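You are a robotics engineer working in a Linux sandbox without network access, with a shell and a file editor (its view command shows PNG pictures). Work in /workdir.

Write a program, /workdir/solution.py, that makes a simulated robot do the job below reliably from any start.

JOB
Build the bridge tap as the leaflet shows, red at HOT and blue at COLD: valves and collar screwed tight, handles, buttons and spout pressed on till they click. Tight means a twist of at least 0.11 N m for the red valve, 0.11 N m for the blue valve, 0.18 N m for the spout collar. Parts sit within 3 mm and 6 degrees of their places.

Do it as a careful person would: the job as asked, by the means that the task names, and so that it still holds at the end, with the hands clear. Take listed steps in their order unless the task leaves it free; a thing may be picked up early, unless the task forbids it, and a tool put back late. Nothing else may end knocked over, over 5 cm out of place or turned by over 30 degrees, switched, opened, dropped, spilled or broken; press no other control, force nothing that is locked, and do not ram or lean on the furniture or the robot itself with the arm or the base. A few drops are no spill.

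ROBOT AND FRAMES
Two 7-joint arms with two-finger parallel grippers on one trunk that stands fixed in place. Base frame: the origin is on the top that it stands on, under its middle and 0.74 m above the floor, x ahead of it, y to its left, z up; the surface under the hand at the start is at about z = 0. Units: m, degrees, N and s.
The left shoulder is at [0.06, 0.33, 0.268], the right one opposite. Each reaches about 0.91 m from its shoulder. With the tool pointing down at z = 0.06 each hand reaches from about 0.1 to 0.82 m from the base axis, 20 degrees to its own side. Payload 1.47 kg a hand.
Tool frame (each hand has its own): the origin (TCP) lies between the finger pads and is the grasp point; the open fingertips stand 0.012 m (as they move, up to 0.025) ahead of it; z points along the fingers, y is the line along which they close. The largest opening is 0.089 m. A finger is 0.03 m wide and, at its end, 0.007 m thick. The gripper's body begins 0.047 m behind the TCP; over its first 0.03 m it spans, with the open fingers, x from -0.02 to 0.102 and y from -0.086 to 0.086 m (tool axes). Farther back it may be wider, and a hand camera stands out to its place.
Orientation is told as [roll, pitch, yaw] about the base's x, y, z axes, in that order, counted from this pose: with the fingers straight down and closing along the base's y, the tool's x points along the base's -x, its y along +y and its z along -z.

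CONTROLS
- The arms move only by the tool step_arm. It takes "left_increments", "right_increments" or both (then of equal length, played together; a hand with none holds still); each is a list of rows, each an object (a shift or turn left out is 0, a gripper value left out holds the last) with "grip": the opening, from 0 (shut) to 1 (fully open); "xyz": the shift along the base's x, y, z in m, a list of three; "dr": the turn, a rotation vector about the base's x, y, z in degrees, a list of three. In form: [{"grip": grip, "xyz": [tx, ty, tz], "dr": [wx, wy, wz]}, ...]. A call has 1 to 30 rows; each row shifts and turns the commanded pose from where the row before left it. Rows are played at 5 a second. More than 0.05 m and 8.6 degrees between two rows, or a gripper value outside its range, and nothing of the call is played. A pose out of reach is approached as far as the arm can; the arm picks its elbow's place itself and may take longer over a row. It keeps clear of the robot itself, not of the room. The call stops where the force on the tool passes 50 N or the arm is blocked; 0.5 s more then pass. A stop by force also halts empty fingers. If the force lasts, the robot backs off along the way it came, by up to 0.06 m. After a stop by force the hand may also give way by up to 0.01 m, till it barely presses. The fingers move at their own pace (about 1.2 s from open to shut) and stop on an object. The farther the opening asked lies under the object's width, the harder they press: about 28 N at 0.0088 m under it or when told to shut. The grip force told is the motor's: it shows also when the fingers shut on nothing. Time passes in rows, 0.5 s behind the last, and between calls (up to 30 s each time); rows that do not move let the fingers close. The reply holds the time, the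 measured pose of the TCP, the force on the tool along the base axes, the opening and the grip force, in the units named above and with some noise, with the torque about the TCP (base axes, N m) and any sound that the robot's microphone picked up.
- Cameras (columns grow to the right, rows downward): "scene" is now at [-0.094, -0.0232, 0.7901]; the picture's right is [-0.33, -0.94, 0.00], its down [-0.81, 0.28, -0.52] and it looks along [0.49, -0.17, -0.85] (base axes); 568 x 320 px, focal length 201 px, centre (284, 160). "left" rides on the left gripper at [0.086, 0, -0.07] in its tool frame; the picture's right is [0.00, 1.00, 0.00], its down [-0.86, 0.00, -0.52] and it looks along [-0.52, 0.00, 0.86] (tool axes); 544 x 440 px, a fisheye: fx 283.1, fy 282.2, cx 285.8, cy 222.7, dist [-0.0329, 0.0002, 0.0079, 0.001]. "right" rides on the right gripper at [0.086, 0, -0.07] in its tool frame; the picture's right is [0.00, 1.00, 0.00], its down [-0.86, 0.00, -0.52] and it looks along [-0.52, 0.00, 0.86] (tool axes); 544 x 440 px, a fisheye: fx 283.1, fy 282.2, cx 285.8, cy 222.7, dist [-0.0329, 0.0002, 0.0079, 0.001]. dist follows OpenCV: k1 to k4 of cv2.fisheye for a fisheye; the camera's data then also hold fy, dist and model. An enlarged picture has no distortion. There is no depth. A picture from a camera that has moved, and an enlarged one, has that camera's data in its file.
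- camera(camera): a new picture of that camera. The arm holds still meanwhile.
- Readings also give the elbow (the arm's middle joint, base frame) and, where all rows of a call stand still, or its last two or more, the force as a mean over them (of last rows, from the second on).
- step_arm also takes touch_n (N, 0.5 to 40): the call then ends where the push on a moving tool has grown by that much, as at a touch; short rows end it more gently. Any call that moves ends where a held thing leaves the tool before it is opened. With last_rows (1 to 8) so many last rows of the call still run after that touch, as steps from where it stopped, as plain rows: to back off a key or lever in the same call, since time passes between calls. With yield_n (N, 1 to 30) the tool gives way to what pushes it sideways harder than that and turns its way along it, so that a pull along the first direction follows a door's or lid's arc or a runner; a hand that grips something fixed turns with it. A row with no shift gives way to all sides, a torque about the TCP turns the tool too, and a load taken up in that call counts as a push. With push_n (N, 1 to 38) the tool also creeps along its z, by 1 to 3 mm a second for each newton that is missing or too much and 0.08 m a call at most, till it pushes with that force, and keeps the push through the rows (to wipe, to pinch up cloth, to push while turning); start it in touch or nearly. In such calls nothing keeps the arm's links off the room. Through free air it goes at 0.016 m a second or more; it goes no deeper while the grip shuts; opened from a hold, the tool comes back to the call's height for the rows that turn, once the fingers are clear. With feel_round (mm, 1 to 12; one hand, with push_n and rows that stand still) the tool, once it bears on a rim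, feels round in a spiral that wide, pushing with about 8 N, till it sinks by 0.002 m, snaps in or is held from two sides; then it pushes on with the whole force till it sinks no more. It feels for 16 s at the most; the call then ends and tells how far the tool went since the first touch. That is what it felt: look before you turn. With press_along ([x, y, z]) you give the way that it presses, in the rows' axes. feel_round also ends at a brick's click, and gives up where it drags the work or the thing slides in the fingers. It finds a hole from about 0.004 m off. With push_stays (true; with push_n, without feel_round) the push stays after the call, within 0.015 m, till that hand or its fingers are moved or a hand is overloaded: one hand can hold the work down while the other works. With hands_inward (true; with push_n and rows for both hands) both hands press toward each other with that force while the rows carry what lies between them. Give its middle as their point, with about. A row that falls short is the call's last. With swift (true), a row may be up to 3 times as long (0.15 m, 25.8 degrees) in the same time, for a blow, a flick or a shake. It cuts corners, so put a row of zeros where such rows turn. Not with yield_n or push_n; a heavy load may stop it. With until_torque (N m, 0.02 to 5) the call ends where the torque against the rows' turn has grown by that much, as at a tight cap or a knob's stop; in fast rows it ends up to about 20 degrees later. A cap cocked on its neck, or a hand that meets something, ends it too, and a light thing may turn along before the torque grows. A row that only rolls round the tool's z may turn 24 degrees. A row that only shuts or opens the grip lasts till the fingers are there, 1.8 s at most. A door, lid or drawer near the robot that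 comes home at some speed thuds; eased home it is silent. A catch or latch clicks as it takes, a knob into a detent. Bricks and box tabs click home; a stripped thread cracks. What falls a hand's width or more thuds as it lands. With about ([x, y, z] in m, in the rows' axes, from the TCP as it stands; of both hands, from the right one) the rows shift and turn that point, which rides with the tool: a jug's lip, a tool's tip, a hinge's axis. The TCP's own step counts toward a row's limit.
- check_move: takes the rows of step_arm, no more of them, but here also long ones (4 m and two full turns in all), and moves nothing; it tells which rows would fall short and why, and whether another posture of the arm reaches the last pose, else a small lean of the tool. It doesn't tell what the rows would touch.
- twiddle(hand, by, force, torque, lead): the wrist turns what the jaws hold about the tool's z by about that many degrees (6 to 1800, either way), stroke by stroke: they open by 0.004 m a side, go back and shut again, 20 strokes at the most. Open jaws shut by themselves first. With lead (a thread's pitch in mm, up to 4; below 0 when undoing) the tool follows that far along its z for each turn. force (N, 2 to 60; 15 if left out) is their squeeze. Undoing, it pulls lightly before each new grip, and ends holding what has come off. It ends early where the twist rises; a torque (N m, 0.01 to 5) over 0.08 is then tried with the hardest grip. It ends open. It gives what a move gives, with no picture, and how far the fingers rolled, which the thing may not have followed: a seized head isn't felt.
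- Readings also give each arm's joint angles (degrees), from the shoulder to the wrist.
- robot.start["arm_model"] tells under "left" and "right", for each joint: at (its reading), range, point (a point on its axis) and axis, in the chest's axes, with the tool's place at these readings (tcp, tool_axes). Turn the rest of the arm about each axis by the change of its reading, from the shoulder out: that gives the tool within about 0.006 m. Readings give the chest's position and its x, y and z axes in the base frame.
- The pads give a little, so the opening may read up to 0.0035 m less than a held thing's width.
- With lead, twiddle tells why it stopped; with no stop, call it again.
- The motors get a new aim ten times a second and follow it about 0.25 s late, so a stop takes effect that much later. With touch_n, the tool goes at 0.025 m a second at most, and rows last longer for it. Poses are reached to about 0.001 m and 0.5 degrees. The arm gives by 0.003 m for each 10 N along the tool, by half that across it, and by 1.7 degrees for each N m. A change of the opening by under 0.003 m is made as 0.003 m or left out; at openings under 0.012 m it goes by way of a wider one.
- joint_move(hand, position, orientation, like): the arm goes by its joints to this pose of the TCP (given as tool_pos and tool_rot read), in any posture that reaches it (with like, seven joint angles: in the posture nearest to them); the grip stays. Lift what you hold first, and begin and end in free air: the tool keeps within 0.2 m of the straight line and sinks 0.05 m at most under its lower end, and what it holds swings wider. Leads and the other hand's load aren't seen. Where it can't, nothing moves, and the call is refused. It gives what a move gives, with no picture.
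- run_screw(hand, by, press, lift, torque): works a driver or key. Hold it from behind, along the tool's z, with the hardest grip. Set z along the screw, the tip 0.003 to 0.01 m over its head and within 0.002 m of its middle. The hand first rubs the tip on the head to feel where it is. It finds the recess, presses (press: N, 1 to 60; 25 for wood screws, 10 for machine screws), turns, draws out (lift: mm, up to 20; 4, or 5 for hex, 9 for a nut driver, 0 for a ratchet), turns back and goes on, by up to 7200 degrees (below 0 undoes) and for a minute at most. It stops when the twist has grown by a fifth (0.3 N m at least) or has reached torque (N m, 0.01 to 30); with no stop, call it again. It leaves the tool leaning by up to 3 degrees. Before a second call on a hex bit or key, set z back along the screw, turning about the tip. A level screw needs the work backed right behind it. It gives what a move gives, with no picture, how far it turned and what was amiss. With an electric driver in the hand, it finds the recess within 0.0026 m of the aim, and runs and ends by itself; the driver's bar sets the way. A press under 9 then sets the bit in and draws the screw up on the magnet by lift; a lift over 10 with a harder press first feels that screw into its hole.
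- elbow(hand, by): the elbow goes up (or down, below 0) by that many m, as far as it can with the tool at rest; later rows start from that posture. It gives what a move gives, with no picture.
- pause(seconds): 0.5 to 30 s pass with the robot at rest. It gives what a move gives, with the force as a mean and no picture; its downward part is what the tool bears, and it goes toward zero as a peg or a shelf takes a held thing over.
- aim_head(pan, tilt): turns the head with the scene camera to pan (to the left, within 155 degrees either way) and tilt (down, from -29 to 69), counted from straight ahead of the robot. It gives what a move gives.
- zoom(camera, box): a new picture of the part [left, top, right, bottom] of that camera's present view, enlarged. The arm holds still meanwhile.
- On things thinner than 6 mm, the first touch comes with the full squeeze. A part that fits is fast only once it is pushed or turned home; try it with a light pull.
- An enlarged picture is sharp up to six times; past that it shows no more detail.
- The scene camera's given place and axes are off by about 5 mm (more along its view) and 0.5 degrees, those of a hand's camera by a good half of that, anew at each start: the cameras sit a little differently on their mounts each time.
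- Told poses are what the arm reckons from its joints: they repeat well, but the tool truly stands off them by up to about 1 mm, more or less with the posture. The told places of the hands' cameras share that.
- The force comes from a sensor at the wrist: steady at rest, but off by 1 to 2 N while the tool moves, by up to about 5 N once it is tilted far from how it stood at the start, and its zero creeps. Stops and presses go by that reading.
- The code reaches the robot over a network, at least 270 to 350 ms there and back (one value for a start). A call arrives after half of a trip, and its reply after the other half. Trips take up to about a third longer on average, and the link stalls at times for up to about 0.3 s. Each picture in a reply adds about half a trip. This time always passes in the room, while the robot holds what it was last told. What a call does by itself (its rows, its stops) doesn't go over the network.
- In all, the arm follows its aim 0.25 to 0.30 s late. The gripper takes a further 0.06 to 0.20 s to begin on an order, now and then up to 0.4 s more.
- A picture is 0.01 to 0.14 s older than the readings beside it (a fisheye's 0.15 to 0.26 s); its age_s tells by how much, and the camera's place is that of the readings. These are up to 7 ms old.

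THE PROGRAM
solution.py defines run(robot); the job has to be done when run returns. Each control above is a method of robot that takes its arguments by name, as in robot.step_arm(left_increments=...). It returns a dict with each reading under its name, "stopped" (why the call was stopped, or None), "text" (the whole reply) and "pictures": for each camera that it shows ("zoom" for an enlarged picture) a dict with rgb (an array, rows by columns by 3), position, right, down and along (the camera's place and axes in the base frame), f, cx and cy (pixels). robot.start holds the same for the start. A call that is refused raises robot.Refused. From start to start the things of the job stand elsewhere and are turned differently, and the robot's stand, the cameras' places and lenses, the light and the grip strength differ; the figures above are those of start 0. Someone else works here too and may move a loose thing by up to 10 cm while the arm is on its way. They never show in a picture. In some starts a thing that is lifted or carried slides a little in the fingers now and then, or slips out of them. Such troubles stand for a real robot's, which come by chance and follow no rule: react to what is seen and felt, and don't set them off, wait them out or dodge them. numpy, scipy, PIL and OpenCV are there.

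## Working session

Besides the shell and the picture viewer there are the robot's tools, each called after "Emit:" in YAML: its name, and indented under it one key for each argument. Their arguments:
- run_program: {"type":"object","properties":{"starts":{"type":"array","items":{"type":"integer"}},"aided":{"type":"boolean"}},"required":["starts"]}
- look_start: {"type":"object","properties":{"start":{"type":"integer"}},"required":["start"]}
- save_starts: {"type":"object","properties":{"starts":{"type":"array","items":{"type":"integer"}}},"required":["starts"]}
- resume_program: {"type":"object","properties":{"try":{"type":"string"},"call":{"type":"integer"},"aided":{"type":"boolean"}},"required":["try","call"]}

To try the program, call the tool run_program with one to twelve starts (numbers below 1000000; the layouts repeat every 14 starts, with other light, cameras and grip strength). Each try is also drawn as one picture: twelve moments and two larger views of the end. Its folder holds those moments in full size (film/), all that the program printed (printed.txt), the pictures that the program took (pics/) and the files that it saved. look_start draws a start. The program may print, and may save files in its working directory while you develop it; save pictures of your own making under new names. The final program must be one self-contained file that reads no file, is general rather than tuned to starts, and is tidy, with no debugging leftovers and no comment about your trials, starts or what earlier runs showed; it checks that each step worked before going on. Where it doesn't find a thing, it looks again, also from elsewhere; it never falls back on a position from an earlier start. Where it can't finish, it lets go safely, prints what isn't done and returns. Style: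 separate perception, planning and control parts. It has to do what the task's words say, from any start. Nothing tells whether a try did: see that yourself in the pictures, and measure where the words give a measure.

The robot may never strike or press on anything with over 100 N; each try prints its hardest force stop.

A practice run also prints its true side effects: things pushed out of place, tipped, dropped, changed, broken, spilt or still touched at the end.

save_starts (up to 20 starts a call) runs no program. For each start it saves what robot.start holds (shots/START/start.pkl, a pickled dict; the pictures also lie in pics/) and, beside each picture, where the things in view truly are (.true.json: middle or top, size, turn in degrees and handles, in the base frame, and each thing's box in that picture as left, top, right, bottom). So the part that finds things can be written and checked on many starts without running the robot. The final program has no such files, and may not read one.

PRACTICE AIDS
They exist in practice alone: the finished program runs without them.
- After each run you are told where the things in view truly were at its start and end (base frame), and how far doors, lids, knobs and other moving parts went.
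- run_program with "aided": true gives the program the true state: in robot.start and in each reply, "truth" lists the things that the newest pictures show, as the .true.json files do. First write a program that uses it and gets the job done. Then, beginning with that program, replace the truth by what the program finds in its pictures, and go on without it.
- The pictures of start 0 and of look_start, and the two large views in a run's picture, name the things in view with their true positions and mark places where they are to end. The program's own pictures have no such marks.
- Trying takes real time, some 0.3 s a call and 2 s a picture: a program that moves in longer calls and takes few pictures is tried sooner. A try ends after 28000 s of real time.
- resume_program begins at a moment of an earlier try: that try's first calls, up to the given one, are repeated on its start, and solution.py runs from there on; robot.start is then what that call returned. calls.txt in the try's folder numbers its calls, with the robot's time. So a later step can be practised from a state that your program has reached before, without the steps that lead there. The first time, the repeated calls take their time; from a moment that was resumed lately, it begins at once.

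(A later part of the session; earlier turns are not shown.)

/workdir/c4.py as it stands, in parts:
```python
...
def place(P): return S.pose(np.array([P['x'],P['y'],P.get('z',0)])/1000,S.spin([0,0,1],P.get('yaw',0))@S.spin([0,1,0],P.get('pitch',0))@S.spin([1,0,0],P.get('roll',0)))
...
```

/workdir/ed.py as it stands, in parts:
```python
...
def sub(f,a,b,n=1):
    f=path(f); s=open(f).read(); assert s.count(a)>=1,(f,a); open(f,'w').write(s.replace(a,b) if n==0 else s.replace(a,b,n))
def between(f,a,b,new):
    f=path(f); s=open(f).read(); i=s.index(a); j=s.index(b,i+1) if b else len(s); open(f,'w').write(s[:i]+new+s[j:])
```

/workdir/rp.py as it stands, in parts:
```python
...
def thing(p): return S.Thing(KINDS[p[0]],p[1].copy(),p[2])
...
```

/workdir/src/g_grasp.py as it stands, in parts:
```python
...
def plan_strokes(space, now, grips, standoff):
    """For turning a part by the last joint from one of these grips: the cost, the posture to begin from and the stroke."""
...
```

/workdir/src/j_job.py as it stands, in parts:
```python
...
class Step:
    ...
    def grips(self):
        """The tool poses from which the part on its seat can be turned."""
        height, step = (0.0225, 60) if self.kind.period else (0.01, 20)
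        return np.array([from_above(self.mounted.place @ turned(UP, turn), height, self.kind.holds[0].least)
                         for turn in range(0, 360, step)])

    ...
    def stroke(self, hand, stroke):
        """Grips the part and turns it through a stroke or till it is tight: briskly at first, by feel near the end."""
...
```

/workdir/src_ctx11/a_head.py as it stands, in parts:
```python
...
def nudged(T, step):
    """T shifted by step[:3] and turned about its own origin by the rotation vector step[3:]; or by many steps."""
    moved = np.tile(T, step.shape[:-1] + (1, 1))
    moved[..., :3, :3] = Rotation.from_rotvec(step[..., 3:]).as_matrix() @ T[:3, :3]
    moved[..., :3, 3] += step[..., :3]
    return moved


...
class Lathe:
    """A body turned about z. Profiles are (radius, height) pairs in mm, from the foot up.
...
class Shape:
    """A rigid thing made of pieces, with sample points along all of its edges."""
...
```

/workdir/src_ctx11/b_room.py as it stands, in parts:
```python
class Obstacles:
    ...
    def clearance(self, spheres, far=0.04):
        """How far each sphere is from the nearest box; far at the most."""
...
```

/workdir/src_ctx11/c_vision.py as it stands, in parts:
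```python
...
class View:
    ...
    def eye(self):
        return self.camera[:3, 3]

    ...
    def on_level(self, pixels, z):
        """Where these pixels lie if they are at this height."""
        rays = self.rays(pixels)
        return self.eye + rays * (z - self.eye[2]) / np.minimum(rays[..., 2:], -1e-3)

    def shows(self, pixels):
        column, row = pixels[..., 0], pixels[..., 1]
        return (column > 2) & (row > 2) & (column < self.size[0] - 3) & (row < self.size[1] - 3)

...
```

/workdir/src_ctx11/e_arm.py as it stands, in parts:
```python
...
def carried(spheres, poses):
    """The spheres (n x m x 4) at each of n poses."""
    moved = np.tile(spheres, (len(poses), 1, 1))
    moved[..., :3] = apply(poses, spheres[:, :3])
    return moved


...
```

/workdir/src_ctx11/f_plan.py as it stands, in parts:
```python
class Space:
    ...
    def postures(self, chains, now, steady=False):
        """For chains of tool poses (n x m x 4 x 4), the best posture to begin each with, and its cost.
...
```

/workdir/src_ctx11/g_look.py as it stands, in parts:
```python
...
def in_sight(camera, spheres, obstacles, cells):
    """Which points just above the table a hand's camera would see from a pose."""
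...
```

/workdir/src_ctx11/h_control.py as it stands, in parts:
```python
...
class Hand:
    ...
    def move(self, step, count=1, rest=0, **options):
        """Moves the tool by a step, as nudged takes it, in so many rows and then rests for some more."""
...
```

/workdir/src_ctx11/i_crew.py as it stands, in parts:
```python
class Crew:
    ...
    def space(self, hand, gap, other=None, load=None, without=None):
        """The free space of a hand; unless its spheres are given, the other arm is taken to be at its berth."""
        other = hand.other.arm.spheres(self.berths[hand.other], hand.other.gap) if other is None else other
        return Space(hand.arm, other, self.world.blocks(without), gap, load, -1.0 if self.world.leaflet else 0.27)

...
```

```bash
cd /workdir && cat mk.sh && wc -l src/*.py && awk 'length>120{print FILENAME":"FNR": "$0}' src/*.py && grep -n "on_level" src/*.py
```

```text
#!/bin/bash
cd /workdir; cat src/*.py "$@" > solution.py; python3 -m pyflakes solution.py 2>/dev/null | grep -v "redefinition of unused '_'"; python3 -c "compile(open('solution.py').read(),'s','exec')"
   285 src/a_head.py
   243 src/b_parts.py
    50 src/b_room.py
   273 src/c_vision.py
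    37 src/d_table.py
   334 src/d_zfind.py
   248 src/d_zworld.py
   202 src/e_arm.py
   139 src/f_plan.py
   224 src/g_grasp.py
    47 src/g_look.py
   237 src/h_control.py
   188 src/i_crew.py
   481 src/j_job.py
  2988 total
src/a_head.py:171:         first, last = np.maximum(nearest - half, 0.0005), np.minimum(nearest + half, np.linalg.norm(eye - points, axis=1))
src/b_parts.py:28:     return Shape([Lathe([(10, 0), (10, 22)], [(6.3, 0), (4.5, 1.8), (4.5, 11), (0, 11), (0, 16), (6.3, 16), (6.3, 20.75), (7.6, 22)])] + arms)
src/b_parts.py:47:     return Shape([Lathe([(20.9, 0), (20.9, 25.3)], [(16.5, 0), (16.5, 19.5), (9.55, 19.5), (9.55, 23.6), (11.2, 25.3)])])
src/b_room.py:13:         near = np.flatnonzero(np.linalg.norm(np.clip(self.centres, low, high) - self.centres, axis=1) < self.radii + far)
src/c_vision.py:45:         around = cv2.medianBlur(np.uint8(np.clip(light * 100 + 128, 0, 255)), 2 * min(int(0.035 * self.f / self.eye[2]), 120) + 1)
src/d_zfind.py:264:     steps = np.array(list(itertools.product(range(-7, 8), range(-7, 8), [0], [0], [0], np.arange(-2, 3) / shape.radius)))
src/d_zworld.py:237:                 poses = nudged(T, np.array([np.outer(step, T[:3, 2]).ravel() for step in itertools.product(slides, twists)]))
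src/g_grasp.py:39:         costs = 1 - np.minimum(count, 24) / min(len(line), 24) + 60 * edge + 2 * np.tile(offsets[:, 2] + tip, len(anchors))
src/g_grasp.py:62:     good = (tools[:, 2, 2] < -0.45) & (slopes[:, 1] < (0.75 if fine and thing.place[2, 2] < 0.7 else 0.3)) & (lowest > 0)
src/g_grasp.py:137:                        if laden.hand_clearance(goals[lean_costs(goals, grasps[[i]])[:, 0].argsort()[:24]] @ grasps[i]).max() > 0)
src/g_grasp.py:214:     """For turning a part by the last joint from one of these grips: the cost, the posture to begin from and the stroke."""
src/g_grasp.py:220:             if abs(low[6]) + stroke / 2 < 152 and space.clearance(np.vstack([low + sweep, postures[[i]] + sweep[0]])).min() > 0:
src/g_look.py:16:     """The posture, with the camera at one of the eyes, that shows most of interest: its gain, itself, the cells seen."""
src/g_look.py:26:                       for camera, gripper in zip(cameras, carried(space.hand[space.bulky[len(space.arm.link):]], tools))])
src/h_control.py:179:             if self.link.clicks > clicks or np.linalg.norm(force) > 44 or went[2] < -0.007 or drift @ drift > 0.005 ** 2:
src/h_control.py:188:         self.move(np.array([0, 0, -pitch * degrees / 360, 0, 0, -np.radians(degrees)]), count, 2 * (count == 1), **options)
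src/j_job.py:410:         plans = [(hand, *plan_strokes(crew.space(hand, gap), hand.joints, self.grips(), self.kind.standoff)) for hand in crew.hands]
src/c_vision.py:87:    def on_level(self, pixels, z):
```

```bash
cd /workdir && cat src/e_arm.py && cat ed.py
```

```text
# ======================================================================
# PLANNING
# ======================================================================

MOST_LEAN_BACK = 68
# Postures with the arm in an upright plane and the tool pointing down, high over the table.
# The last one is tucked in so far that the arm can swing past the mast.
POISED = np.array([(0, -38, 0, 122, 0, 94, 0), (0, -15, 0, 105, 0, 88, 0), (0, -52, 0, 110, 0, 112, 0)], float)


def screws(points, axes, degrees):
    """The motions (n x 7 x 4 x 4) that turn by these angles about the joints' axes."""
    R = Rotation.from_rotvec((axes * np.radians(degrees)[..., None]).reshape(-1, 3)).as_matrix()
    T = np.tile(np.eye(4), degrees.shape + (1, 1))
    T[..., :3, :3] = R.reshape(degrees.shape + (3, 3))
    T[..., :3, 3] = points - (T[..., :3, :3] @ points[..., None])[..., 0]
    return T


class Arm:
    """The kinematics of one arm. A posture is a row of seven joint angles in degrees."""

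    def __init__(self, model, chest):
        self.points = apply(chest, model["point"])
        self.axes = unit(np.array(model["axis"]) @ chest[:3, :3].T)
        self.home = chest @ pose(model["tcp"], axes_from(model["tool_axes"][2], model["tool_axes"][0]))
        back = self.frames(-np.array([model["at"]]))[0]
        self.points = np.array([apply(T, p) for T, p in zip(back, self.points)])
        self.axes = np.array([T[:3, :3] @ a for T, a in zip(back, self.axes)])
        self.home = back[7] @ self.home
        self.low, self.high = np.array(model["range"]).T
        self.low[1] = max(self.low[1], -MOST_LEAN_BACK)
        self.shoulder = self.points[0]
        self.sense, self.roll = np.sign(self.axes[0, 2]), np.sign(self.axes[6] @ self.home[:3, 2])
        mirror = (1, -np.sign(self.shoulder[1]), 1)
        links = [(link, beads(np.multiply(a, mirror), np.multiply(b, mirror), r)) for link, a, b, r in LINK_COVER]
        self.link = np.concatenate([np.full(len(spheres), link) for link, spheres in links])
        self.cover = np.vstack([spheres for _, spheres in links]) + np.r_[self.shoulder, 0]

    def frames(self, Q):
        """For each posture, the motion of each link away from the all-zero posture."""
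        steps = screws(self.points, self.axes, np.asarray(Q, float))
        F = [np.tile(np.eye(4), (len(Q), 1, 1))]
        for k in range(7):
            F.append(F[-1] @ steps[:, k])
        return np.stack(F, 1)

    def tool(self, Q):
        return self.frames(Q)[:, 7] @ self.home

    def slack(self, Q):
        """How far the joint nearest to one of its limits is from it."""
        return np.minimum(Q - self.low, self.high - Q).min(-1)

    def strain(self, Q):
        """A measure of how awkward postures are: near a limit or a dead point, or far from elbow-up."""
        ease = np.linalg.svd(self.jacobian(Q)[1], compute_uv=False)[:, -1]
        return (np.maximum(1 - self.slack(Q) / 30, 0) ** 2 * 2 + np.maximum(1 - ease / 0.08, 0) ** 2 * 4
                + (Q[:, 2] / 80) ** 2 + (Q[:, 4] / 240) ** 2)

    def spheres(self, posture, gap):
        """The cover of the whole arm and its gripper."""
        F, hand = self.frames([posture]), hand_cover(gap)
        hand = hand[(hand[:, 3] > 0.009) | (np.arange(len(hand)) % 4 == 0)]
        return np.vstack([place_cover(F, self.cover, self.link)[0],
                          np.c_[apply(F[0, 7] @ self.home, hand[:, :3]), hand[:, 3]]])

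    def jacobian(self, Q):
        F = self.frames(Q)
        T = F[:, 7] @ self.home
        axes = (F[:, :7, :3, :3] @ self.axes[..., None])[..., 0]
        points = (F[:, :7, :3, :3] @ self.points[..., None])[..., 0] + F[:, :7, :3, 3]
        return T, np.concatenate([np.cross(axes, T[:, None, :3, 3] - points), 0.3 * axes], 2).transpose(0, 2, 1)

    def solve(self, goals, Q, rounds=30, ease=0.0):
        """Postures near Q that put the tool at the goals, and which of them do.

        With ease, the spare freedom is used to draw the joints away from their limits.
        """
        Q = np.array(Q, float)
        goals = np.broadcast_to(goals, (len(Q), 4, 4))
        for step in range(rounds + 1):
            T, J = self.jacobian(Q)
            turn = Rotation.from_matrix(goals[:, :3, :3] @ T[:, :3, :3].transpose(0, 2, 1)).as_rotvec()
            error = np.c_[goals[:, :3, 3] - T[:, :3, 3], 0.3 * turn]
            size = np.linalg.norm(error, axis=1)
            if step == rounds or (not ease and size.max(initial=0) < 1e-4):
                return Q, size < 5e-4
            push = np.clip(self.low + 25 - Q, 0, 30) - np.clip(Q - self.high + 25, 0, 30)
            push = np.radians(push) * (ease if step < rounds - 6 else 0)
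            damping = (1e-5 + 0.05 * size ** 2)[:, None, None] * np.eye(6)
            rest = error[..., None] - J @ push[..., None]
            Jt = J.transpose(0, 2, 1)
            move = np.degrees(push + (Jt @ np.linalg.solve(J @ Jt + damping, rest))[..., 0])
            Q += move / np.maximum(1, np.abs(move).max(1, keepdims=True) / 25)
            if ease:
                Q[:, ::2] = wrap(Q[:, ::2])
                Q[:, 1::2] = np.clip(Q[:, 1::2], self.low[1::2], self.high[1::2])

    def poised(self, bearings):
        """The poised postures, turned to each of these compass angles: 3 x n x 7."""
        return POISED[:, None] + np.outer(wrap(self.sense * np.asarray(bearings)), np.eye(7)[0])

    def bearing(self, posture):
        """The compass angle of the wrist from the shoulder."""
        return heading(apply(self.frames([posture])[0, 5], self.points[5]) - self.shoulder)

    def seeds(self, goal):
        """Elbow-up postures that face the goal, to start the search from."""
        towards = heading(goal[:3, 3] - 0.2 * goal[:3, 2] - self.shoulder)
        near = apart(goal[:3, 3], self.shoulder) < 0.42
        wrists = ((0, 60), (90, 60), (-90, 60), (170, -50), (-170, -50), (0, -30))
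        Q = np.array([[self.sense * (towards + swing), -35 if near else 10, -self.sense * swing,
                       150 if near else 110, roll, bend, 0]
                      for swing in (0, -50, 50) for roll, bend in wrists], float)
        T = self.tool(Q)
        twist = np.arctan2(T[:, :3, 1] @ goal[:3, 0], T[:, :3, 0] @ goal[:3, 0])
        Q[:, 6] = np.degrees(twist) * self.roll
        Q[:, ::2] = wrap(Q[:, ::2])
        return Q


# Capsules that cover the right arm in its all-zero posture: link, both ends and radius,
# in mm from the shoulder. The left arm is its mirror image.
LINK_COVER = (
    (0, (0, 0, -250), (0, 0, -110), 52), (0, (0, 0, -275), (0, 0, -275), 66), (0, (-60, 0, -235), (-85, 0, -235), 30),
    (1, (0, 0, -100), (0, 0, -20), 51), (1, (0, -14, 0), (0, 30, 0), 53),
    (2, (0, 72, -5), (0, 72, 110), 51), (2, (0, 60, 110), (0, 0, 110), 50), (2, (0, 0, 110), (0, 0, 180), 47),
    (3, (0, 0, 180), (10, 10, 245), 46), (3, (10, 10, 245), (52, 25, 293), 47), (3, (52, 25, 293), (52, -40, 293), 49),
    (4, (52, -66, 293), (-22, -66, 372), 49), (4, (-22, -60, 372), (-22, -5, 378), 47),
    (4, (-25, 0, 378), (-25, 0, 480), 42),
    (5, (-25, -3, 480), (-25, -52, 565), 39), (5, (-25, -52, 565), (-25, -54, 640), 39),
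    (6, (-25, -15, 635), (-25, 15, 635), 42), (6, (-25, 0, 640), (-101, 0, 632), 43),
    (6, (-60, 0, 662), (-60, 0, 662), 43), (6, (-101, 0, 635), (-101, 0, 745), 41))


def beads(start, end, radius, spacing=0.7):
    """Spheres (x, y, z, radius in m) along a capsule that is given in mm."""
    count = 1 + int(np.ceil(np.linalg.norm(np.subtract(end, start)) / (radius * spacing)))
    return np.c_[np.linspace(start, end, count), np.full(count, radius)] * MM


def cover_of(shape, place):
    """Spheres around a shape that stands at this pose."""
    spheres = []
    for T, half, corner in shape.blocks:
        radius, length = np.hypot(*half[:2]) + corner, max(half[2] - corner / 2, 0)
        ends = apply(place @ T, [UP * length, -UP * length]) / MM
        spheres.append(beads(*ends, 1.12 * radius / MM, spacing=1.5))
    return np.vstack(spheres)


def finger_cover(gap):
    """Spheres that cover the ends of the fingers at an opening, in the tool frame."""
    half, tip = gap / 2 / MM, fingertip(gap) / MM
    return np.vstack([beads((x, side * (half + 3.5), tip - 3.8), (x, side * (half + 3.5), tip - 30), 4.0, spacing=1.4)
                      for side in (-1, 1) for x in (-12.5, -4, 4, 12.5)])


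def hand_cover(gap):
    """Spheres that cover the gripper at an opening, in the tool frame."""
    half, tip = gap / 2 / MM, fingertip(gap) / MM
    swing = np.arcsin((half - 9) / 55) + 0.4
    capsules = [((89, 0, -79), (89, 0, -79), 23), ((75, 0, -90), (40, 0, -115), 10),
                ((-46, 0, -82), (-46, 0, -98), 22), ((0, -14, -112), (0, 14, -112), 38),
                ((0, -42, -146), (0, 42, -146), 15), ((0, -18, -82), (0, 18, -82), 33),
                ((0, -26, -62), (0, 26, -62), 23)]
    for side in (-1, 1):
        knee = (0, side * (35 + 44 * np.sin(swing)), -91 + 44 * np.cos(swing))
        capsules += [((0, side * (half + 6), tip - 19), (0, side * (half + 10), tip - 44), 9.5),
                     ((0, side * (half + 12), tip - 48), knee, 14), (knee, (0, side * 35, -91), 13)]
    return np.vstack([beads(*capsule, spacing=1.4) for capsule in capsules] + [finger_cover(gap)])


def carried(spheres, poses):
    """The spheres (n x m x 4) at each of n poses."""
    moved = np.tile(spheres, (len(poses), 1, 1))
    moved[..., :3] = apply(poses, spheres[:, :3])
    return moved


def place_cover(frames, cover, link):
    """The spheres of a cover (n x m x 4) for n sets of link motions."""
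    spheres = np.tile(cover, (len(frames), 1, 1))
    for k in np.unique(link):
        spheres[:, link == k] = carried(cover[link == k], frames[:, k])
    return spheres


def between(a, b):
    """For each set of spheres in a, the least distance to the spheres b (one set, or one for each)."""
    p, q = a[..., :3], np.swapaxes(b[..., :3], -1, -2)
    squares = (p ** 2).sum(-1)[..., None] + (q ** 2).sum(-2)[..., None, :] - 2 * p @ q
    return (np.sqrt(np.abs(squares)) - a[..., 3:] - b[..., None, :, 3]).min((-1, -2))


# Roughly how far the arm's end moves for each degree of each joint.
JOINT_SWEEP = np.radians([0.55, 0.55, 0.45, 0.5, 0.25, 0.28, 0.1])
# The robot refuses to bring its own links nearer to each other than about this.
OWN_MARGIN = 0.018


import os
def path(f): return f if f.startswith('/') else '/workdir/'+f if '/' in f else '/workdir/src/'+f
def sub(f,a,b,n=1):
    f=path(f); s=open(f).read(); assert s.count(a)>=1,(f,a); open(f,'w').write(s.replace(a,b) if n==0 else s.replace(a,b,n))
def between(f,a,b,new):
    f=path(f); s=open(f).read(); i=s.index(a); j=s.index(b,i+1) if b else len(s); open(f,'w').write(s[:i]+new+s[j:])
```

```bash
cd /workdir && sed -n 165,175p src/a_head.py; echo ----; sed -n 24,30p src/b_parts.py; sed -n 44,48p src/b_parts.py; echo ----; sed -n 8,18p src/b_room.py; echo ----; sed -n 40,48p src/c_vision.py; sed -n 80,95p src/c_vision.py; echo ----; sed -n 260,268p src/d_zfind.py; echo ----; sed -n 232,240p src/d_zworld.py; echo ---; sed -n 34,42p src/g_grasp.py; sed -n 58,65p src/g_grasp.py; sed -n 132,140p src/g_grasp.py; sed -n 211,224p src/g_grasp.py; echo ---; sed -n 13,30p src/g_look.py; echo ---; sed -n 172,190p src/h_control.py; echo ---; sed -n 405,414p src/j_job.py; for f in src/*.py; do echo "== $f: $(head -c 60 $f | head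 -1) ... tail:" $(tail -n 3 $f | cat -A | cut -c1-20 | tr '\n' ' '); done
```

```text
        """Which points this piece hides from an eye; all in the piece's own frame."""
        low, high = self.outer[[0, -1], 1]
        rays, towards = unit(eye - points), UP * (low + high) / 2 - points
        nearest = (towards * rays).sum(1)
        inside = self.outer[:, 0].max() ** 2 + (high - low) ** 2 / 4 - (towards ** 2).sum(1) + nearest ** 2
        half = np.sqrt(np.maximum(inside, 0))
        first, last = np.maximum(nearest - half, 0.0005), np.minimum(nearest + half, np.linalg.norm(eye - points, axis=1))
        met = last > first
        depth = first[met, None] + (last - first)[met, None] * np.linspace(0, 1, 28) ** 1.5
        met[met] = self.holds(points[met, None] + rays[met, None] * depth[..., None], 0.0003).any(1)
        return met
----
def handle_shape():
    ball = [(5.65 * np.cos(a), 24.2 + 5.65 * np.sin(a)) for a in np.radians([-35, -10, 10, 30, 50, 70, 89])]
    arms = [Lathe([(3.6, 9), (3.6, 20)] + ball, sides=24,
                  place=turned(UP, 90 * k) @ pose((0, 0, 0.012), spin((0, 1, 0), 90))) for k in range(4)]
    return Shape([Lathe([(10, 0), (10, 22)], [(6.3, 0), (4.5, 1.8), (4.5, 11), (0, 11), (0, 16), (6.3, 16), (6.3, 20.75), (7.6, 22)])] + arms)




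def collar_shape():
    return Shape([Lathe([(20.9, 0), (20.9, 25.3)], [(16.5, 0), (16.5, 19.5), (9.55, 19.5), (9.55, 23.6), (11.2, 25.3)])])

----

    def clearance(self, spheres, far=0.04):
        """How far each sphere is from the nearest box; far at the most."""
        flat = spheres.reshape(-1, 4)
        low, high = (flat[:, :3] - flat[:, 3:]).min(0, initial=9), (flat[:, :3] + flat[:, 3:]).max(0, initial=-9)
        near = np.flatnonzero(np.linalg.norm(np.clip(self.centres, low, high) - self.centres, axis=1) < self.radii + far)
        i, k = np.nonzero(cdist(flat[:, :3], self.centres[near]) < flat[:, 3:] + self.radii[near] + far)
        k = near[k]
        q = np.abs(np.einsum("ni,nij->nj", flat[i, :3] - self.centres[k], self.axes[k])) - self.halves[k]
        side = np.hypot(*np.maximum(q[:, :2], 0).T) + np.minimum(q[:, :2].max(1), 0) - self.corners[k]
        gap = np.hypot(np.maximum(side, 0), np.maximum(q[:, 2], 0)) + np.minimum(np.maximum(side, q[:, 2]), 0)
----
        maps = {"dark": np.clip(-(light + 0.45) / 0.15, 0, 1)}
        for colour, (start, end, width) in HUES.items():
            off, run = ratios - np.float32(start), np.float32(end) - np.float32(start)
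            off -= np.clip(off @ run / (run @ run), 0, 1)[..., None] * run
            maps[colour] = 1 / (1 + ((off[..., 0] ** 2 + off[..., 1] ** 2) / width ** 2) ** 2)
        around = cv2.medianBlur(np.uint8(np.clip(light * 100 + 128, 0, 255)), 2 * min(int(0.035 * self.f / self.eye[2]), 120) + 1)
        bright = np.clip((light - (around.astype(np.float32) - 128) / 100 - 0.03) / 0.07, 0, 1)
        maps["table"] = np.maximum(maps["table"] * (1 - 0.8 * bright), 0.5 * maps["dark"])
        for metal in ("copper", "brass"):
        p = (np.asarray(points) - self.eye) @ self.camera[:3, :3]
        return self.centre + self.f * p[..., :2] / np.maximum(p[..., 2:], 0.005)

    def rays(self, pixels):
        xy = (np.asarray(pixels, float) - self.centre) / self.f
        return unit(np.concatenate([xy, np.ones_like(xy[..., :1])], -1) @ self.camera[:3, :3].T)

    def on_level(self, pixels, z):
        """Where these pixels lie if they are at this height."""
        rays = self.rays(pixels)
        return self.eye + rays * (z - self.eye[2]) / np.minimum(rays[..., 2:], -1e-3)

    def shows(self, pixels):
        column, row = pixels[..., 0], pixels[..., 1]
        return (column > 2) & (row > 2) & (column < self.size[0] - 3) & (row < self.size[1] - 3)

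----

def snapped(evidence, thing):
    """A thing slid level and turned a little about the vertical, till it lies on the edges in a view."""
    shape, T, screens = thing.kind.shape, thing.place, [other.screen for other in evidence.things]
    steps = np.array(list(itertools.product(range(-7, 8), range(-7, 8), [0], [0], [0], np.arange(-2, 3) / shape.radius)))
    trace, pivot = Trace(evidence.view, shape, T, screens, most=100), pose(shape.middle)
    T = best_supported([trace], nudged(T @ pivot, steps * MM) @ inverse(pivot), 0.0007,
                       0.01 * len(trace) * np.linalg.norm(steps[:, :2], axis=1))
    for reaches in ((0.002, 0.0012), (0.0012, 0.0008, 0.0005)):
----
        depths = np.arange(seat.mouth - seat.home, -0.004, -0.006)
        for lean, turn, depth in itertools.product(leans, turns or [0], depths):
            T = nudged(mouth, np.r_[0, 0, 0, lean]) @ pose(-UP * depth, spin(UP, turn))
            trace = Trace(view, shape, T, screens, most=150)
            if len(trace) >= 10:
                poses = nudged(T, np.array([np.outer(step, T[:3, 2]).ravel() for step in itertools.product(slides, twists)]))
                support = trace.support(poses, 0.0006).mean(1)
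                best = max(best, (support.max(), poses[support.argmax()]), key=lambda found: found[0])
        T, slack = best[1], 1 if len(leans) == 1 else 4
---
        places = (anchors[:, None] + offsets @ axes.T).reshape(-1, 3)
        x, y, z = np.moveaxis((line - places[:, None]) @ axes, 2, 0)
        on = (np.abs(x) < 0.0135) & (np.abs(y) < hold.width / 2 + 0.001) & (z < tip - 0.002) & (z > tip - 0.036)
        count = np.maximum(on.sum(1), 1)
        edge = np.maximum((z * on).sum(1) / count - tip + 0.008, 0) + 0.3 * np.abs((x * on).sum(1)) / count
        costs = 1 - np.minimum(count, 24) / min(len(line), 24) + 60 * edge + 2 * np.tile(offsets[:, 2] + tip, len(anchors))
        poses = np.tile(pose(axes=axes), (len(places), 1, 1))
        poses[:, :3, 3] = places
        if hold is BY_PIPE:
    grasps, costs, ways = grasps_of(hold, fine)
    tools = thing.place @ grasps
    slopes = np.abs(tools[:, 2, :3])
    lowest = tools[:, 2, 3] - slopes @ (0.012, hold.width / 2 + 0.008, fingertip(hold.width))
    good = (tools[:, 2, 2] < -0.45) & (slopes[:, 1] < (0.75 if fine and thing.place[2, 2] < 0.7 else 0.3)) & (lowest > 0)
    return grasps[good], (costs + 2.5 * (1 + tools[:, 2, 2]) + 4 * slopes[:, 1])[good], ways[good]


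        postures, efforts = space.postures([pick_chain(thing.place @ grasps[i], thing.kind) for i in leaders], now)
        for k in np.argsort(costs[leaders] + efforts)[:np.isfinite(efforts).sum()]:
            if costs[leaders[k]] + efforts[k] + 0.6 > best.cost or tried >= (3 if best.hold else 12):
                break
            fitting = (i for i in index[ways[index] == ways[leaders[k]]]
                       if laden.hand_clearance(goals[lean_costs(goals, grasps[[i]])[:, 0].argsort()[:24]] @ grasps[i]).max() > 0)
            i = next(fitting, None)
            if i is not None:
                tried += 1


def plan_strokes(space, now, grips, standoff):
    """For turning a part by the last joint from one of these grips: the cost, the posture to begin from and the stroke."""
    postures, costs = space.postures([[raised(T, standoff), T] for T in grips], now, steady=True)
    for stroke in (240, 120, 60):
        for i in np.argsort(costs)[:np.isfinite(costs).sum()]:
            low = space.arm.solve(grips[i], postures[[i]])[0][0]
            sweep = np.outer(np.linspace(-stroke / 2, stroke / 2, stroke // 10 + 1), np.eye(7)[6]) * space.arm.roll
            if abs(low[6]) + stroke / 2 < 152 and space.clearance(np.vstack([low + sweep, postures[[i]] + sweep[0]])).min() > 0:
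                return costs[i] + 240 / stroke, postures[i] + sweep[0], stroke
    return np.inf, None, 0


---


def best_lookout(space, now, screens, eyes, cells, interest):
    """The posture, with the camera at one of the eyes, that shows most of interest: its gain, itself, the cells seen."""
    best = (0.0, None, None)
    eyes = eyes[np.linalg.norm(eyes - space.arm.shoulder, axis=1) < 0.75]
    if len(eyes) == 0:
        return best
    cameras = np.array([pose(eye, axes_from(-UP, level(turn))) for eye in eyes for turn in range(0, 360, 45)])
    tools = cameras @ inverse(MOUNT)
    free = (space.hand_clearance(tools) > 0.01) & space.within_reach(tools)
    cameras, tools = cameras[free], tools[free]
    gains = np.array([interest @ in_sight(camera, np.vstack([gripper, space.other]), screens, cells)
                      for camera, gripper in zip(cameras, carried(space.hand[space.bulky[len(space.arm.link):]], tools))])
    for batch in np.array_split(np.argsort(-gains), 1 + len(gains) // 24):
        if len(batch) == 0 or gains[batch[0]] * 0.85 <= best[0]:
            break
        for camera, posture, cost in zip(cameras[batch], *space.postures(tools[batch, None], now)):
---

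    def press(self, zero):
        """Presses down harder and harder till something clicks or gives way; true if it met anything."""
        clicks, start, hardest = self.link.clicks, self.tool[:3, 3], 0.0
        for _ in range(22):
            force, went = self.force - zero, self.tool[:3, 3] - start
            hardest, drift = max(hardest, force[2]), went * (1, 1, 0)
            if self.link.clicks > clicks or np.linalg.norm(force) > 44 or went[2] < -0.007 or drift @ drift > 0.005 ** 2:
                break
            self.shift(0.7 * force * SIDEWAYS_GIVE - 0.5 * drift - UP * (0.003 if force[2] < 10 else 0.0015))
        self.relieve()
        return self.link.clicks > clicks or hardest > 8

    def turn(self, degrees, pitch, pace, **options):
        """Turns the tool clockwise about the vertical, following a thread; gives how far it went."""
        count, before = int(np.ceil(abs(degrees) / pace)), heading(self.tool[:3, 0])
        self.move(np.array([0, 0, -pitch * degrees / 360, 0, 0, -np.radians(degrees)]), count, 2 * (count == 1), **options)
        return degrees / 2 + wrap(before - heading(self.tool[:3, 0]) - degrees / 2)

---
                         for turn in range(0, 360, step)])

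    def screw(self):
        """Screws the part tight, stroke by stroke."""
        crew, gap = self.crew, self.kind.holds[0].width + 0.009
        plans = [(hand, *plan_strokes(crew.space(hand, gap), hand.joints, self.grips(), self.kind.standoff)) for hand in crew.hands]
        hand, _, posture, stroke = min(plans, key=lambda plan: plan[1])
        if posture is None:
            raise NoWay(f"the {self.seat.name} cannot be reached for turning")
        crew.send(hand, posture, gap)
== src/a_head.py: """Builds the bridge tap: valves, shrouds, handles, buttons, ... tail: return hidde $ $
== src/b_parts.py: def fingertip(gap): ... tail: Seat(SPOUT, $ $
== src/b_room.py: class Obstacles: ... tail: return [(thing.p $ $
== src/c_vision.py: # ========================================================== ... tail: T = best_support T, share = fit(t return inverse(T
== src/d_table.py: def longest_gain(values): ... tail: return Table(pos $ $
== src/d_zfind.py: def grown(mask, pixels): ... tail: return best[1], $ $
== src/d_zworld.py: def share_seen(view, thing, others): ... tail: return Thing $ $
== src/e_arm.py: # ========================================================== ... tail: OWN_MARGIN = 0.018$ $ $
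== src/f_plan.py: class Space: ... tail: return best, $ $
== src/g_grasp.py: HOVER = 0.05 ... tail: return np.inf, N $ $
== src/g_look.py: LOOKING_GAP = 0.016 ... tail: return postures[ $ $
== src/h_control.py: # ========================================================== ... tail: return share $ $
== src/i_crew.py: class Crew: ... tail: raise Troubl $ $
== src/j_job.py: # ========================================================== ... tail: for hand in crew with context crew.par
```

```bash
cd /workdir && cp -r src src_ctx12 && python3 - <<'E'
from ed import *
sub('a_head.py','''        first, last = np.maximum(nearest - half, 0.0005), np.minimum(nearest + half, np.linalg.norm(eye - points, axis=1))
''','''        first = np.maximum(nearest - half, 0.0005)
        last = np.minimum(nearest + half, np.linalg.norm(eye - points, axis=1))
''')
sub('b_parts.py','''    return Shape([Lathe([(10, 0), (10, 22)], [(6.3, 0), (4.5, 1.8), (4.5, 11), (0, 11), (0, 16), (6.3, 16), (6.3, 20.75), (7.6, 22)])] + arms)
''','''    sockets = [(6.3, 0), (4.5, 1.8), (4.5, 11), (0, 11), (0, 16), (6.3, 16), (6.3, 20.75), (7.6, 22)]
    return Shape([Lathe([(10, 0), (10, 22)], sockets)] + arms)
''')
sub('b_parts.py','''    return Shape([Lathe([(20.9, 0), (20.9, 25.3)], [(16.5, 0), (16.5, 19.5), (9.55, 19.5), (9.55, 23.6), (11.2, 25.3)])])
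''','''    bore = [(16.5, 0), (16.5, 19.5), (9.55, 19.5), (9.55, 23.6), (11.2, 25.3)]
    return Shape([Lathe([(20.9, 0), (20.9, 25.3)], bore)])
''')
sub('b_room.py','''        near = np.flatnonzero(np.linalg.norm(np.clip(self.centres, low, high) - self.centres, axis=1) < self.radii + far)
''','''        outside = np.linalg.norm(np.clip(self.centres, low, high) - self.centres, axis=1)
        near = np.flatnonzero(outside < self.radii + far)
''')
sub('c_vision.py','''        around = cv2.medianBlur(np.uint8(np.clip(light * 100 + 128, 0, 255)), 2 * min(int(0.035 * self.f / self.eye[2]), 120) + 1)
''','''        reach = min(int(0.035 * self.f / self.eye[2]), 120)
        around = cv2.medianBlur(np.uint8(np.clip(light * 100 + 128, 0, 255)), 2 * reach + 1)
''')
between('c_vision.py','    def on_level(self','    def shows(self','')
sub('d_zfind.py','''    steps = np.array(list(itertools.product(range(-7, 8), range(-7, 8), [0], [0], [0], np.arange(-2, 3) / shape.radius)))
''','''    slides, twists = range(-7, 8), np.arange(-2, 3) / shape.radius
    steps = np.array(list(itertools.product(slides, slides, [0], [0], [0], twists)))
''')
sub('d_zworld.py','''                poses = nudged(T, np.array([np.outer(step, T[:3, 2]).ravel() for step in itertools.product(slides, twists)]))
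''','''                steps = [np.outer(step, T[:3, 2]).ravel() for step in itertools.product(slides, twists)]
                poses = nudged(T, np.array(steps))
''')
sub('g_grasp.py','''        costs = 1 - np.minimum(count, 24) / min(len(line), 24) + 60 * edge + 2 * np.tile(offsets[:, 2] + tip, len(anchors))
''','''        depth = np.tile(offsets[:, 2] + tip, len(anchors))
        costs = 1 - np.minimum(count, 24) / min(len(line), 24) + 60 * edge + 2 * depth
''')
sub('g_grasp.py','''    good = (tools[:, 2, 2] < -0.45) & (slopes[:, 1] < (0.75 if fine and thing.place[2, 2] < 0.7 else 0.3)) & (lowest > 0)
''','''    steepest = 0.75 if fine and thing.place[2, 2] < 0.7 else 0.3
    good = (tools[:, 2, 2] < -0.45) & (slopes[:, 1] < steepest) & (lowest > 0)
''')
sub('g_grasp.py','''            if abs(low[6]) + stroke / 2 < 152 and space.clearance(np.vstack([low + sweep, postures[[i]] + sweep[0]])).min() > 0:
''','''            passed = np.vstack([low + sweep, postures[[i]] + sweep[0]])
            if abs(low[6]) + stroke / 2 < 152 and space.clearance(passed).min() > 0:
''')
sub('g_grasp.py','''    """For turning a part by the last joint from one of these grips: the cost, the posture to begin from and the stroke."""
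''','''    """For turning a part by the last joint from one of these grips: the cost, the first posture and the stroke."""
''')
sub('g_look.py','''    """The posture, with the camera at one of the eyes, that shows most of interest: its gain, itself, the cells seen."""
''','''    """The posture with the camera at one of the eyes that shows most of interest: gain, posture and cells seen."""
''')
sub('g_look.py','''    gains = np.array([interest @ in_sight(camera, np.vstack([gripper, space.other]), screens, cells)
                      for camera, gripper in zip(cameras, carried(space.hand[space.bulky[len(space.arm.link):]], tools))])
''','''    grippers = carried(space.hand[space.bulky[len(space.arm.link):]], tools)
    gains = np.array([interest @ in_sight(camera, np.vstack([gripper, space.other]), screens, cells)
                      for camera, gripper in zip(cameras, grippers)])
''')
sub('h_control.py','''            if self.link.clicks > clicks or np.linalg.norm(force) > 44 or went[2] < -0.007 or drift @ drift > 0.005 ** 2:
                break
''','''            gave_way = went[2] < -0.007 or np.linalg.norm(drift) > 0.005
            if self.link.clicks > clicks or np.linalg.norm(force) > 44 or gave_way:
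                break
''')
sub('h_control.py','''        self.move(np.array([0, 0, -pitch * degrees / 360, 0, 0, -np.radians(degrees)]), count, 2 * (count == 1), **options)
''','''        step = np.array([0, 0, -pitch * degrees / 360, 0, 0, -np.radians(degrees)])
        self.move(step, count, 2 * (count == 1), **options)
''')
sub('j_job.py','''        plans = [(hand, *plan_strokes(crew.space(hand, gap), hand.joints, self.grips(), self.kind.standoff)) for hand in crew.hands]
''','''        plans = [(hand, *plan_strokes(crew.space(hand, gap), hand.joints, self.grips(), self.kind.standoff))
                 for hand in crew.hands]
''')
E
sed -n 108,150p src/g_grasp.py; tail -n 5 src/c_vision.py | cat -A | cut -c1-100; head -3 src/d_table.py; tail -n 5 src/d_zworld.py | cat -A | cut -c1-100
```

```text
    goals = goals[leans < leans.min() + 0.02]
    goals = goals[space.hand_clearance(goals @ grasp) > 0] if len(goals) else goals
    for batch in (goals[k::1 + len(goals) // 10] for k in range(min(len(goals), 1 + len(goals) // 10))):
        postures, costs = space.postures([place_chain(T @ grasp, kind, rise) for T in batch], now)
        if np.isfinite(costs).any():
            return batch[costs.argmin()], postures[costs.argmin()], costs.min()
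    return None, None, np.inf


def plan_transfer(space, laden, now, thing, hold, goals, rise, fine):
    """A good way for an arm to take a thing to one of some poses; laden is its free space once it has the thing."""
    best, tried = Transfer(), 0
    grasps, costs, ways = pickable(thing, hold, fine)
    if len(grasps) == 0 or len(goals) == 0:
        return best
    costs = costs + lean_costs(goals, grasps).min(0)
    costs[~space.within_reach(thing.place @ grasps)] = np.inf
    lowest = {way: costs[ways == way].min() for way in np.unique(ways[np.isfinite(costs)])}
    queue = sorted(lowest, key=lowest.get)
    for batch in (queue[k:k + 18] for k in range(0, len(queue), 18)):
        if lowest[batch[0]] + 1 > best.cost or tried >= 12:
            break
        index = np.flatnonzero(np.isin(ways, batch))
        costs[index] += tightness(space, thing.place @ grasps[index], thing.kind.standoff)
        index = index[np.argsort(costs[index])][:np.isfinite(costs[index]).sum()]
        leaders = index[np.unique(ways[index], return_index=True)[1]]
        postures, efforts = space.postures([pick_chain(thing.place @ grasps[i], thing.kind) for i in leaders], now)
        for k in np.argsort(costs[leaders] + efforts)[:np.isfinite(efforts).sum()]:
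            if costs[leaders[k]] + efforts[k] + 0.6 > best.cost or tried >= (3 if best.hold else 12):
                break
            fitting = (i for i in index[ways[index] == ways[leaders[k]]]
                       if laden.hand_clearance(goals[lean_costs(goals, grasps[[i]])[:, 0].argsort()[:24]] @ grasps[i]).max() > 0)
            i = next(fitting, None)
            if i is not None:
                tried += 1
                total = costs[i] + efforts[k] + plan_placing(laden, postures[k], thing.kind, grasps[i], goals, rise)[2]
                if total < best.cost:
                    best = Transfer(total, hold, grasps[i], postures[k], space.gap, goals)
    return best


def alike(kind, T):
    """The poses in which a part does as well as in this one."""
    traces, axes = [finger_trace(picture, mount, gap) for picture, gap in shots], mount[:3, :3].T$
    shifts = np.array(list(itertools.product(range(-8, 9), range(-8, 9), range(-18, 19, 2)))) * MM @
    T = best_supported(traces, np.array([pose(shift) for shift in shifts]), 0.0006)$
    T, share = fit(traces, *freed(T, axes * 0.004, axes * 0.25, mount[:3, 3]), (0.003, 0.002, 0.001,
    return inverse(T) @ mount, share$
def longest_gain(values):
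    """The first and last index of the run of values with the greatest sum."""
    sums = np.r_[0, np.cumsum(values)]
                          [(slack, 0, 0), (0, slack, 0)] + [UP * 3] * (period > 0))$
            T = fit([trace], *place, (0.0015, 0.001, 0.0006))[0]$
        return Thing(seat.kind, raised(T, -rise)), float(trace.support(T, 0.0006).mean()) if len(tra
$
$
```

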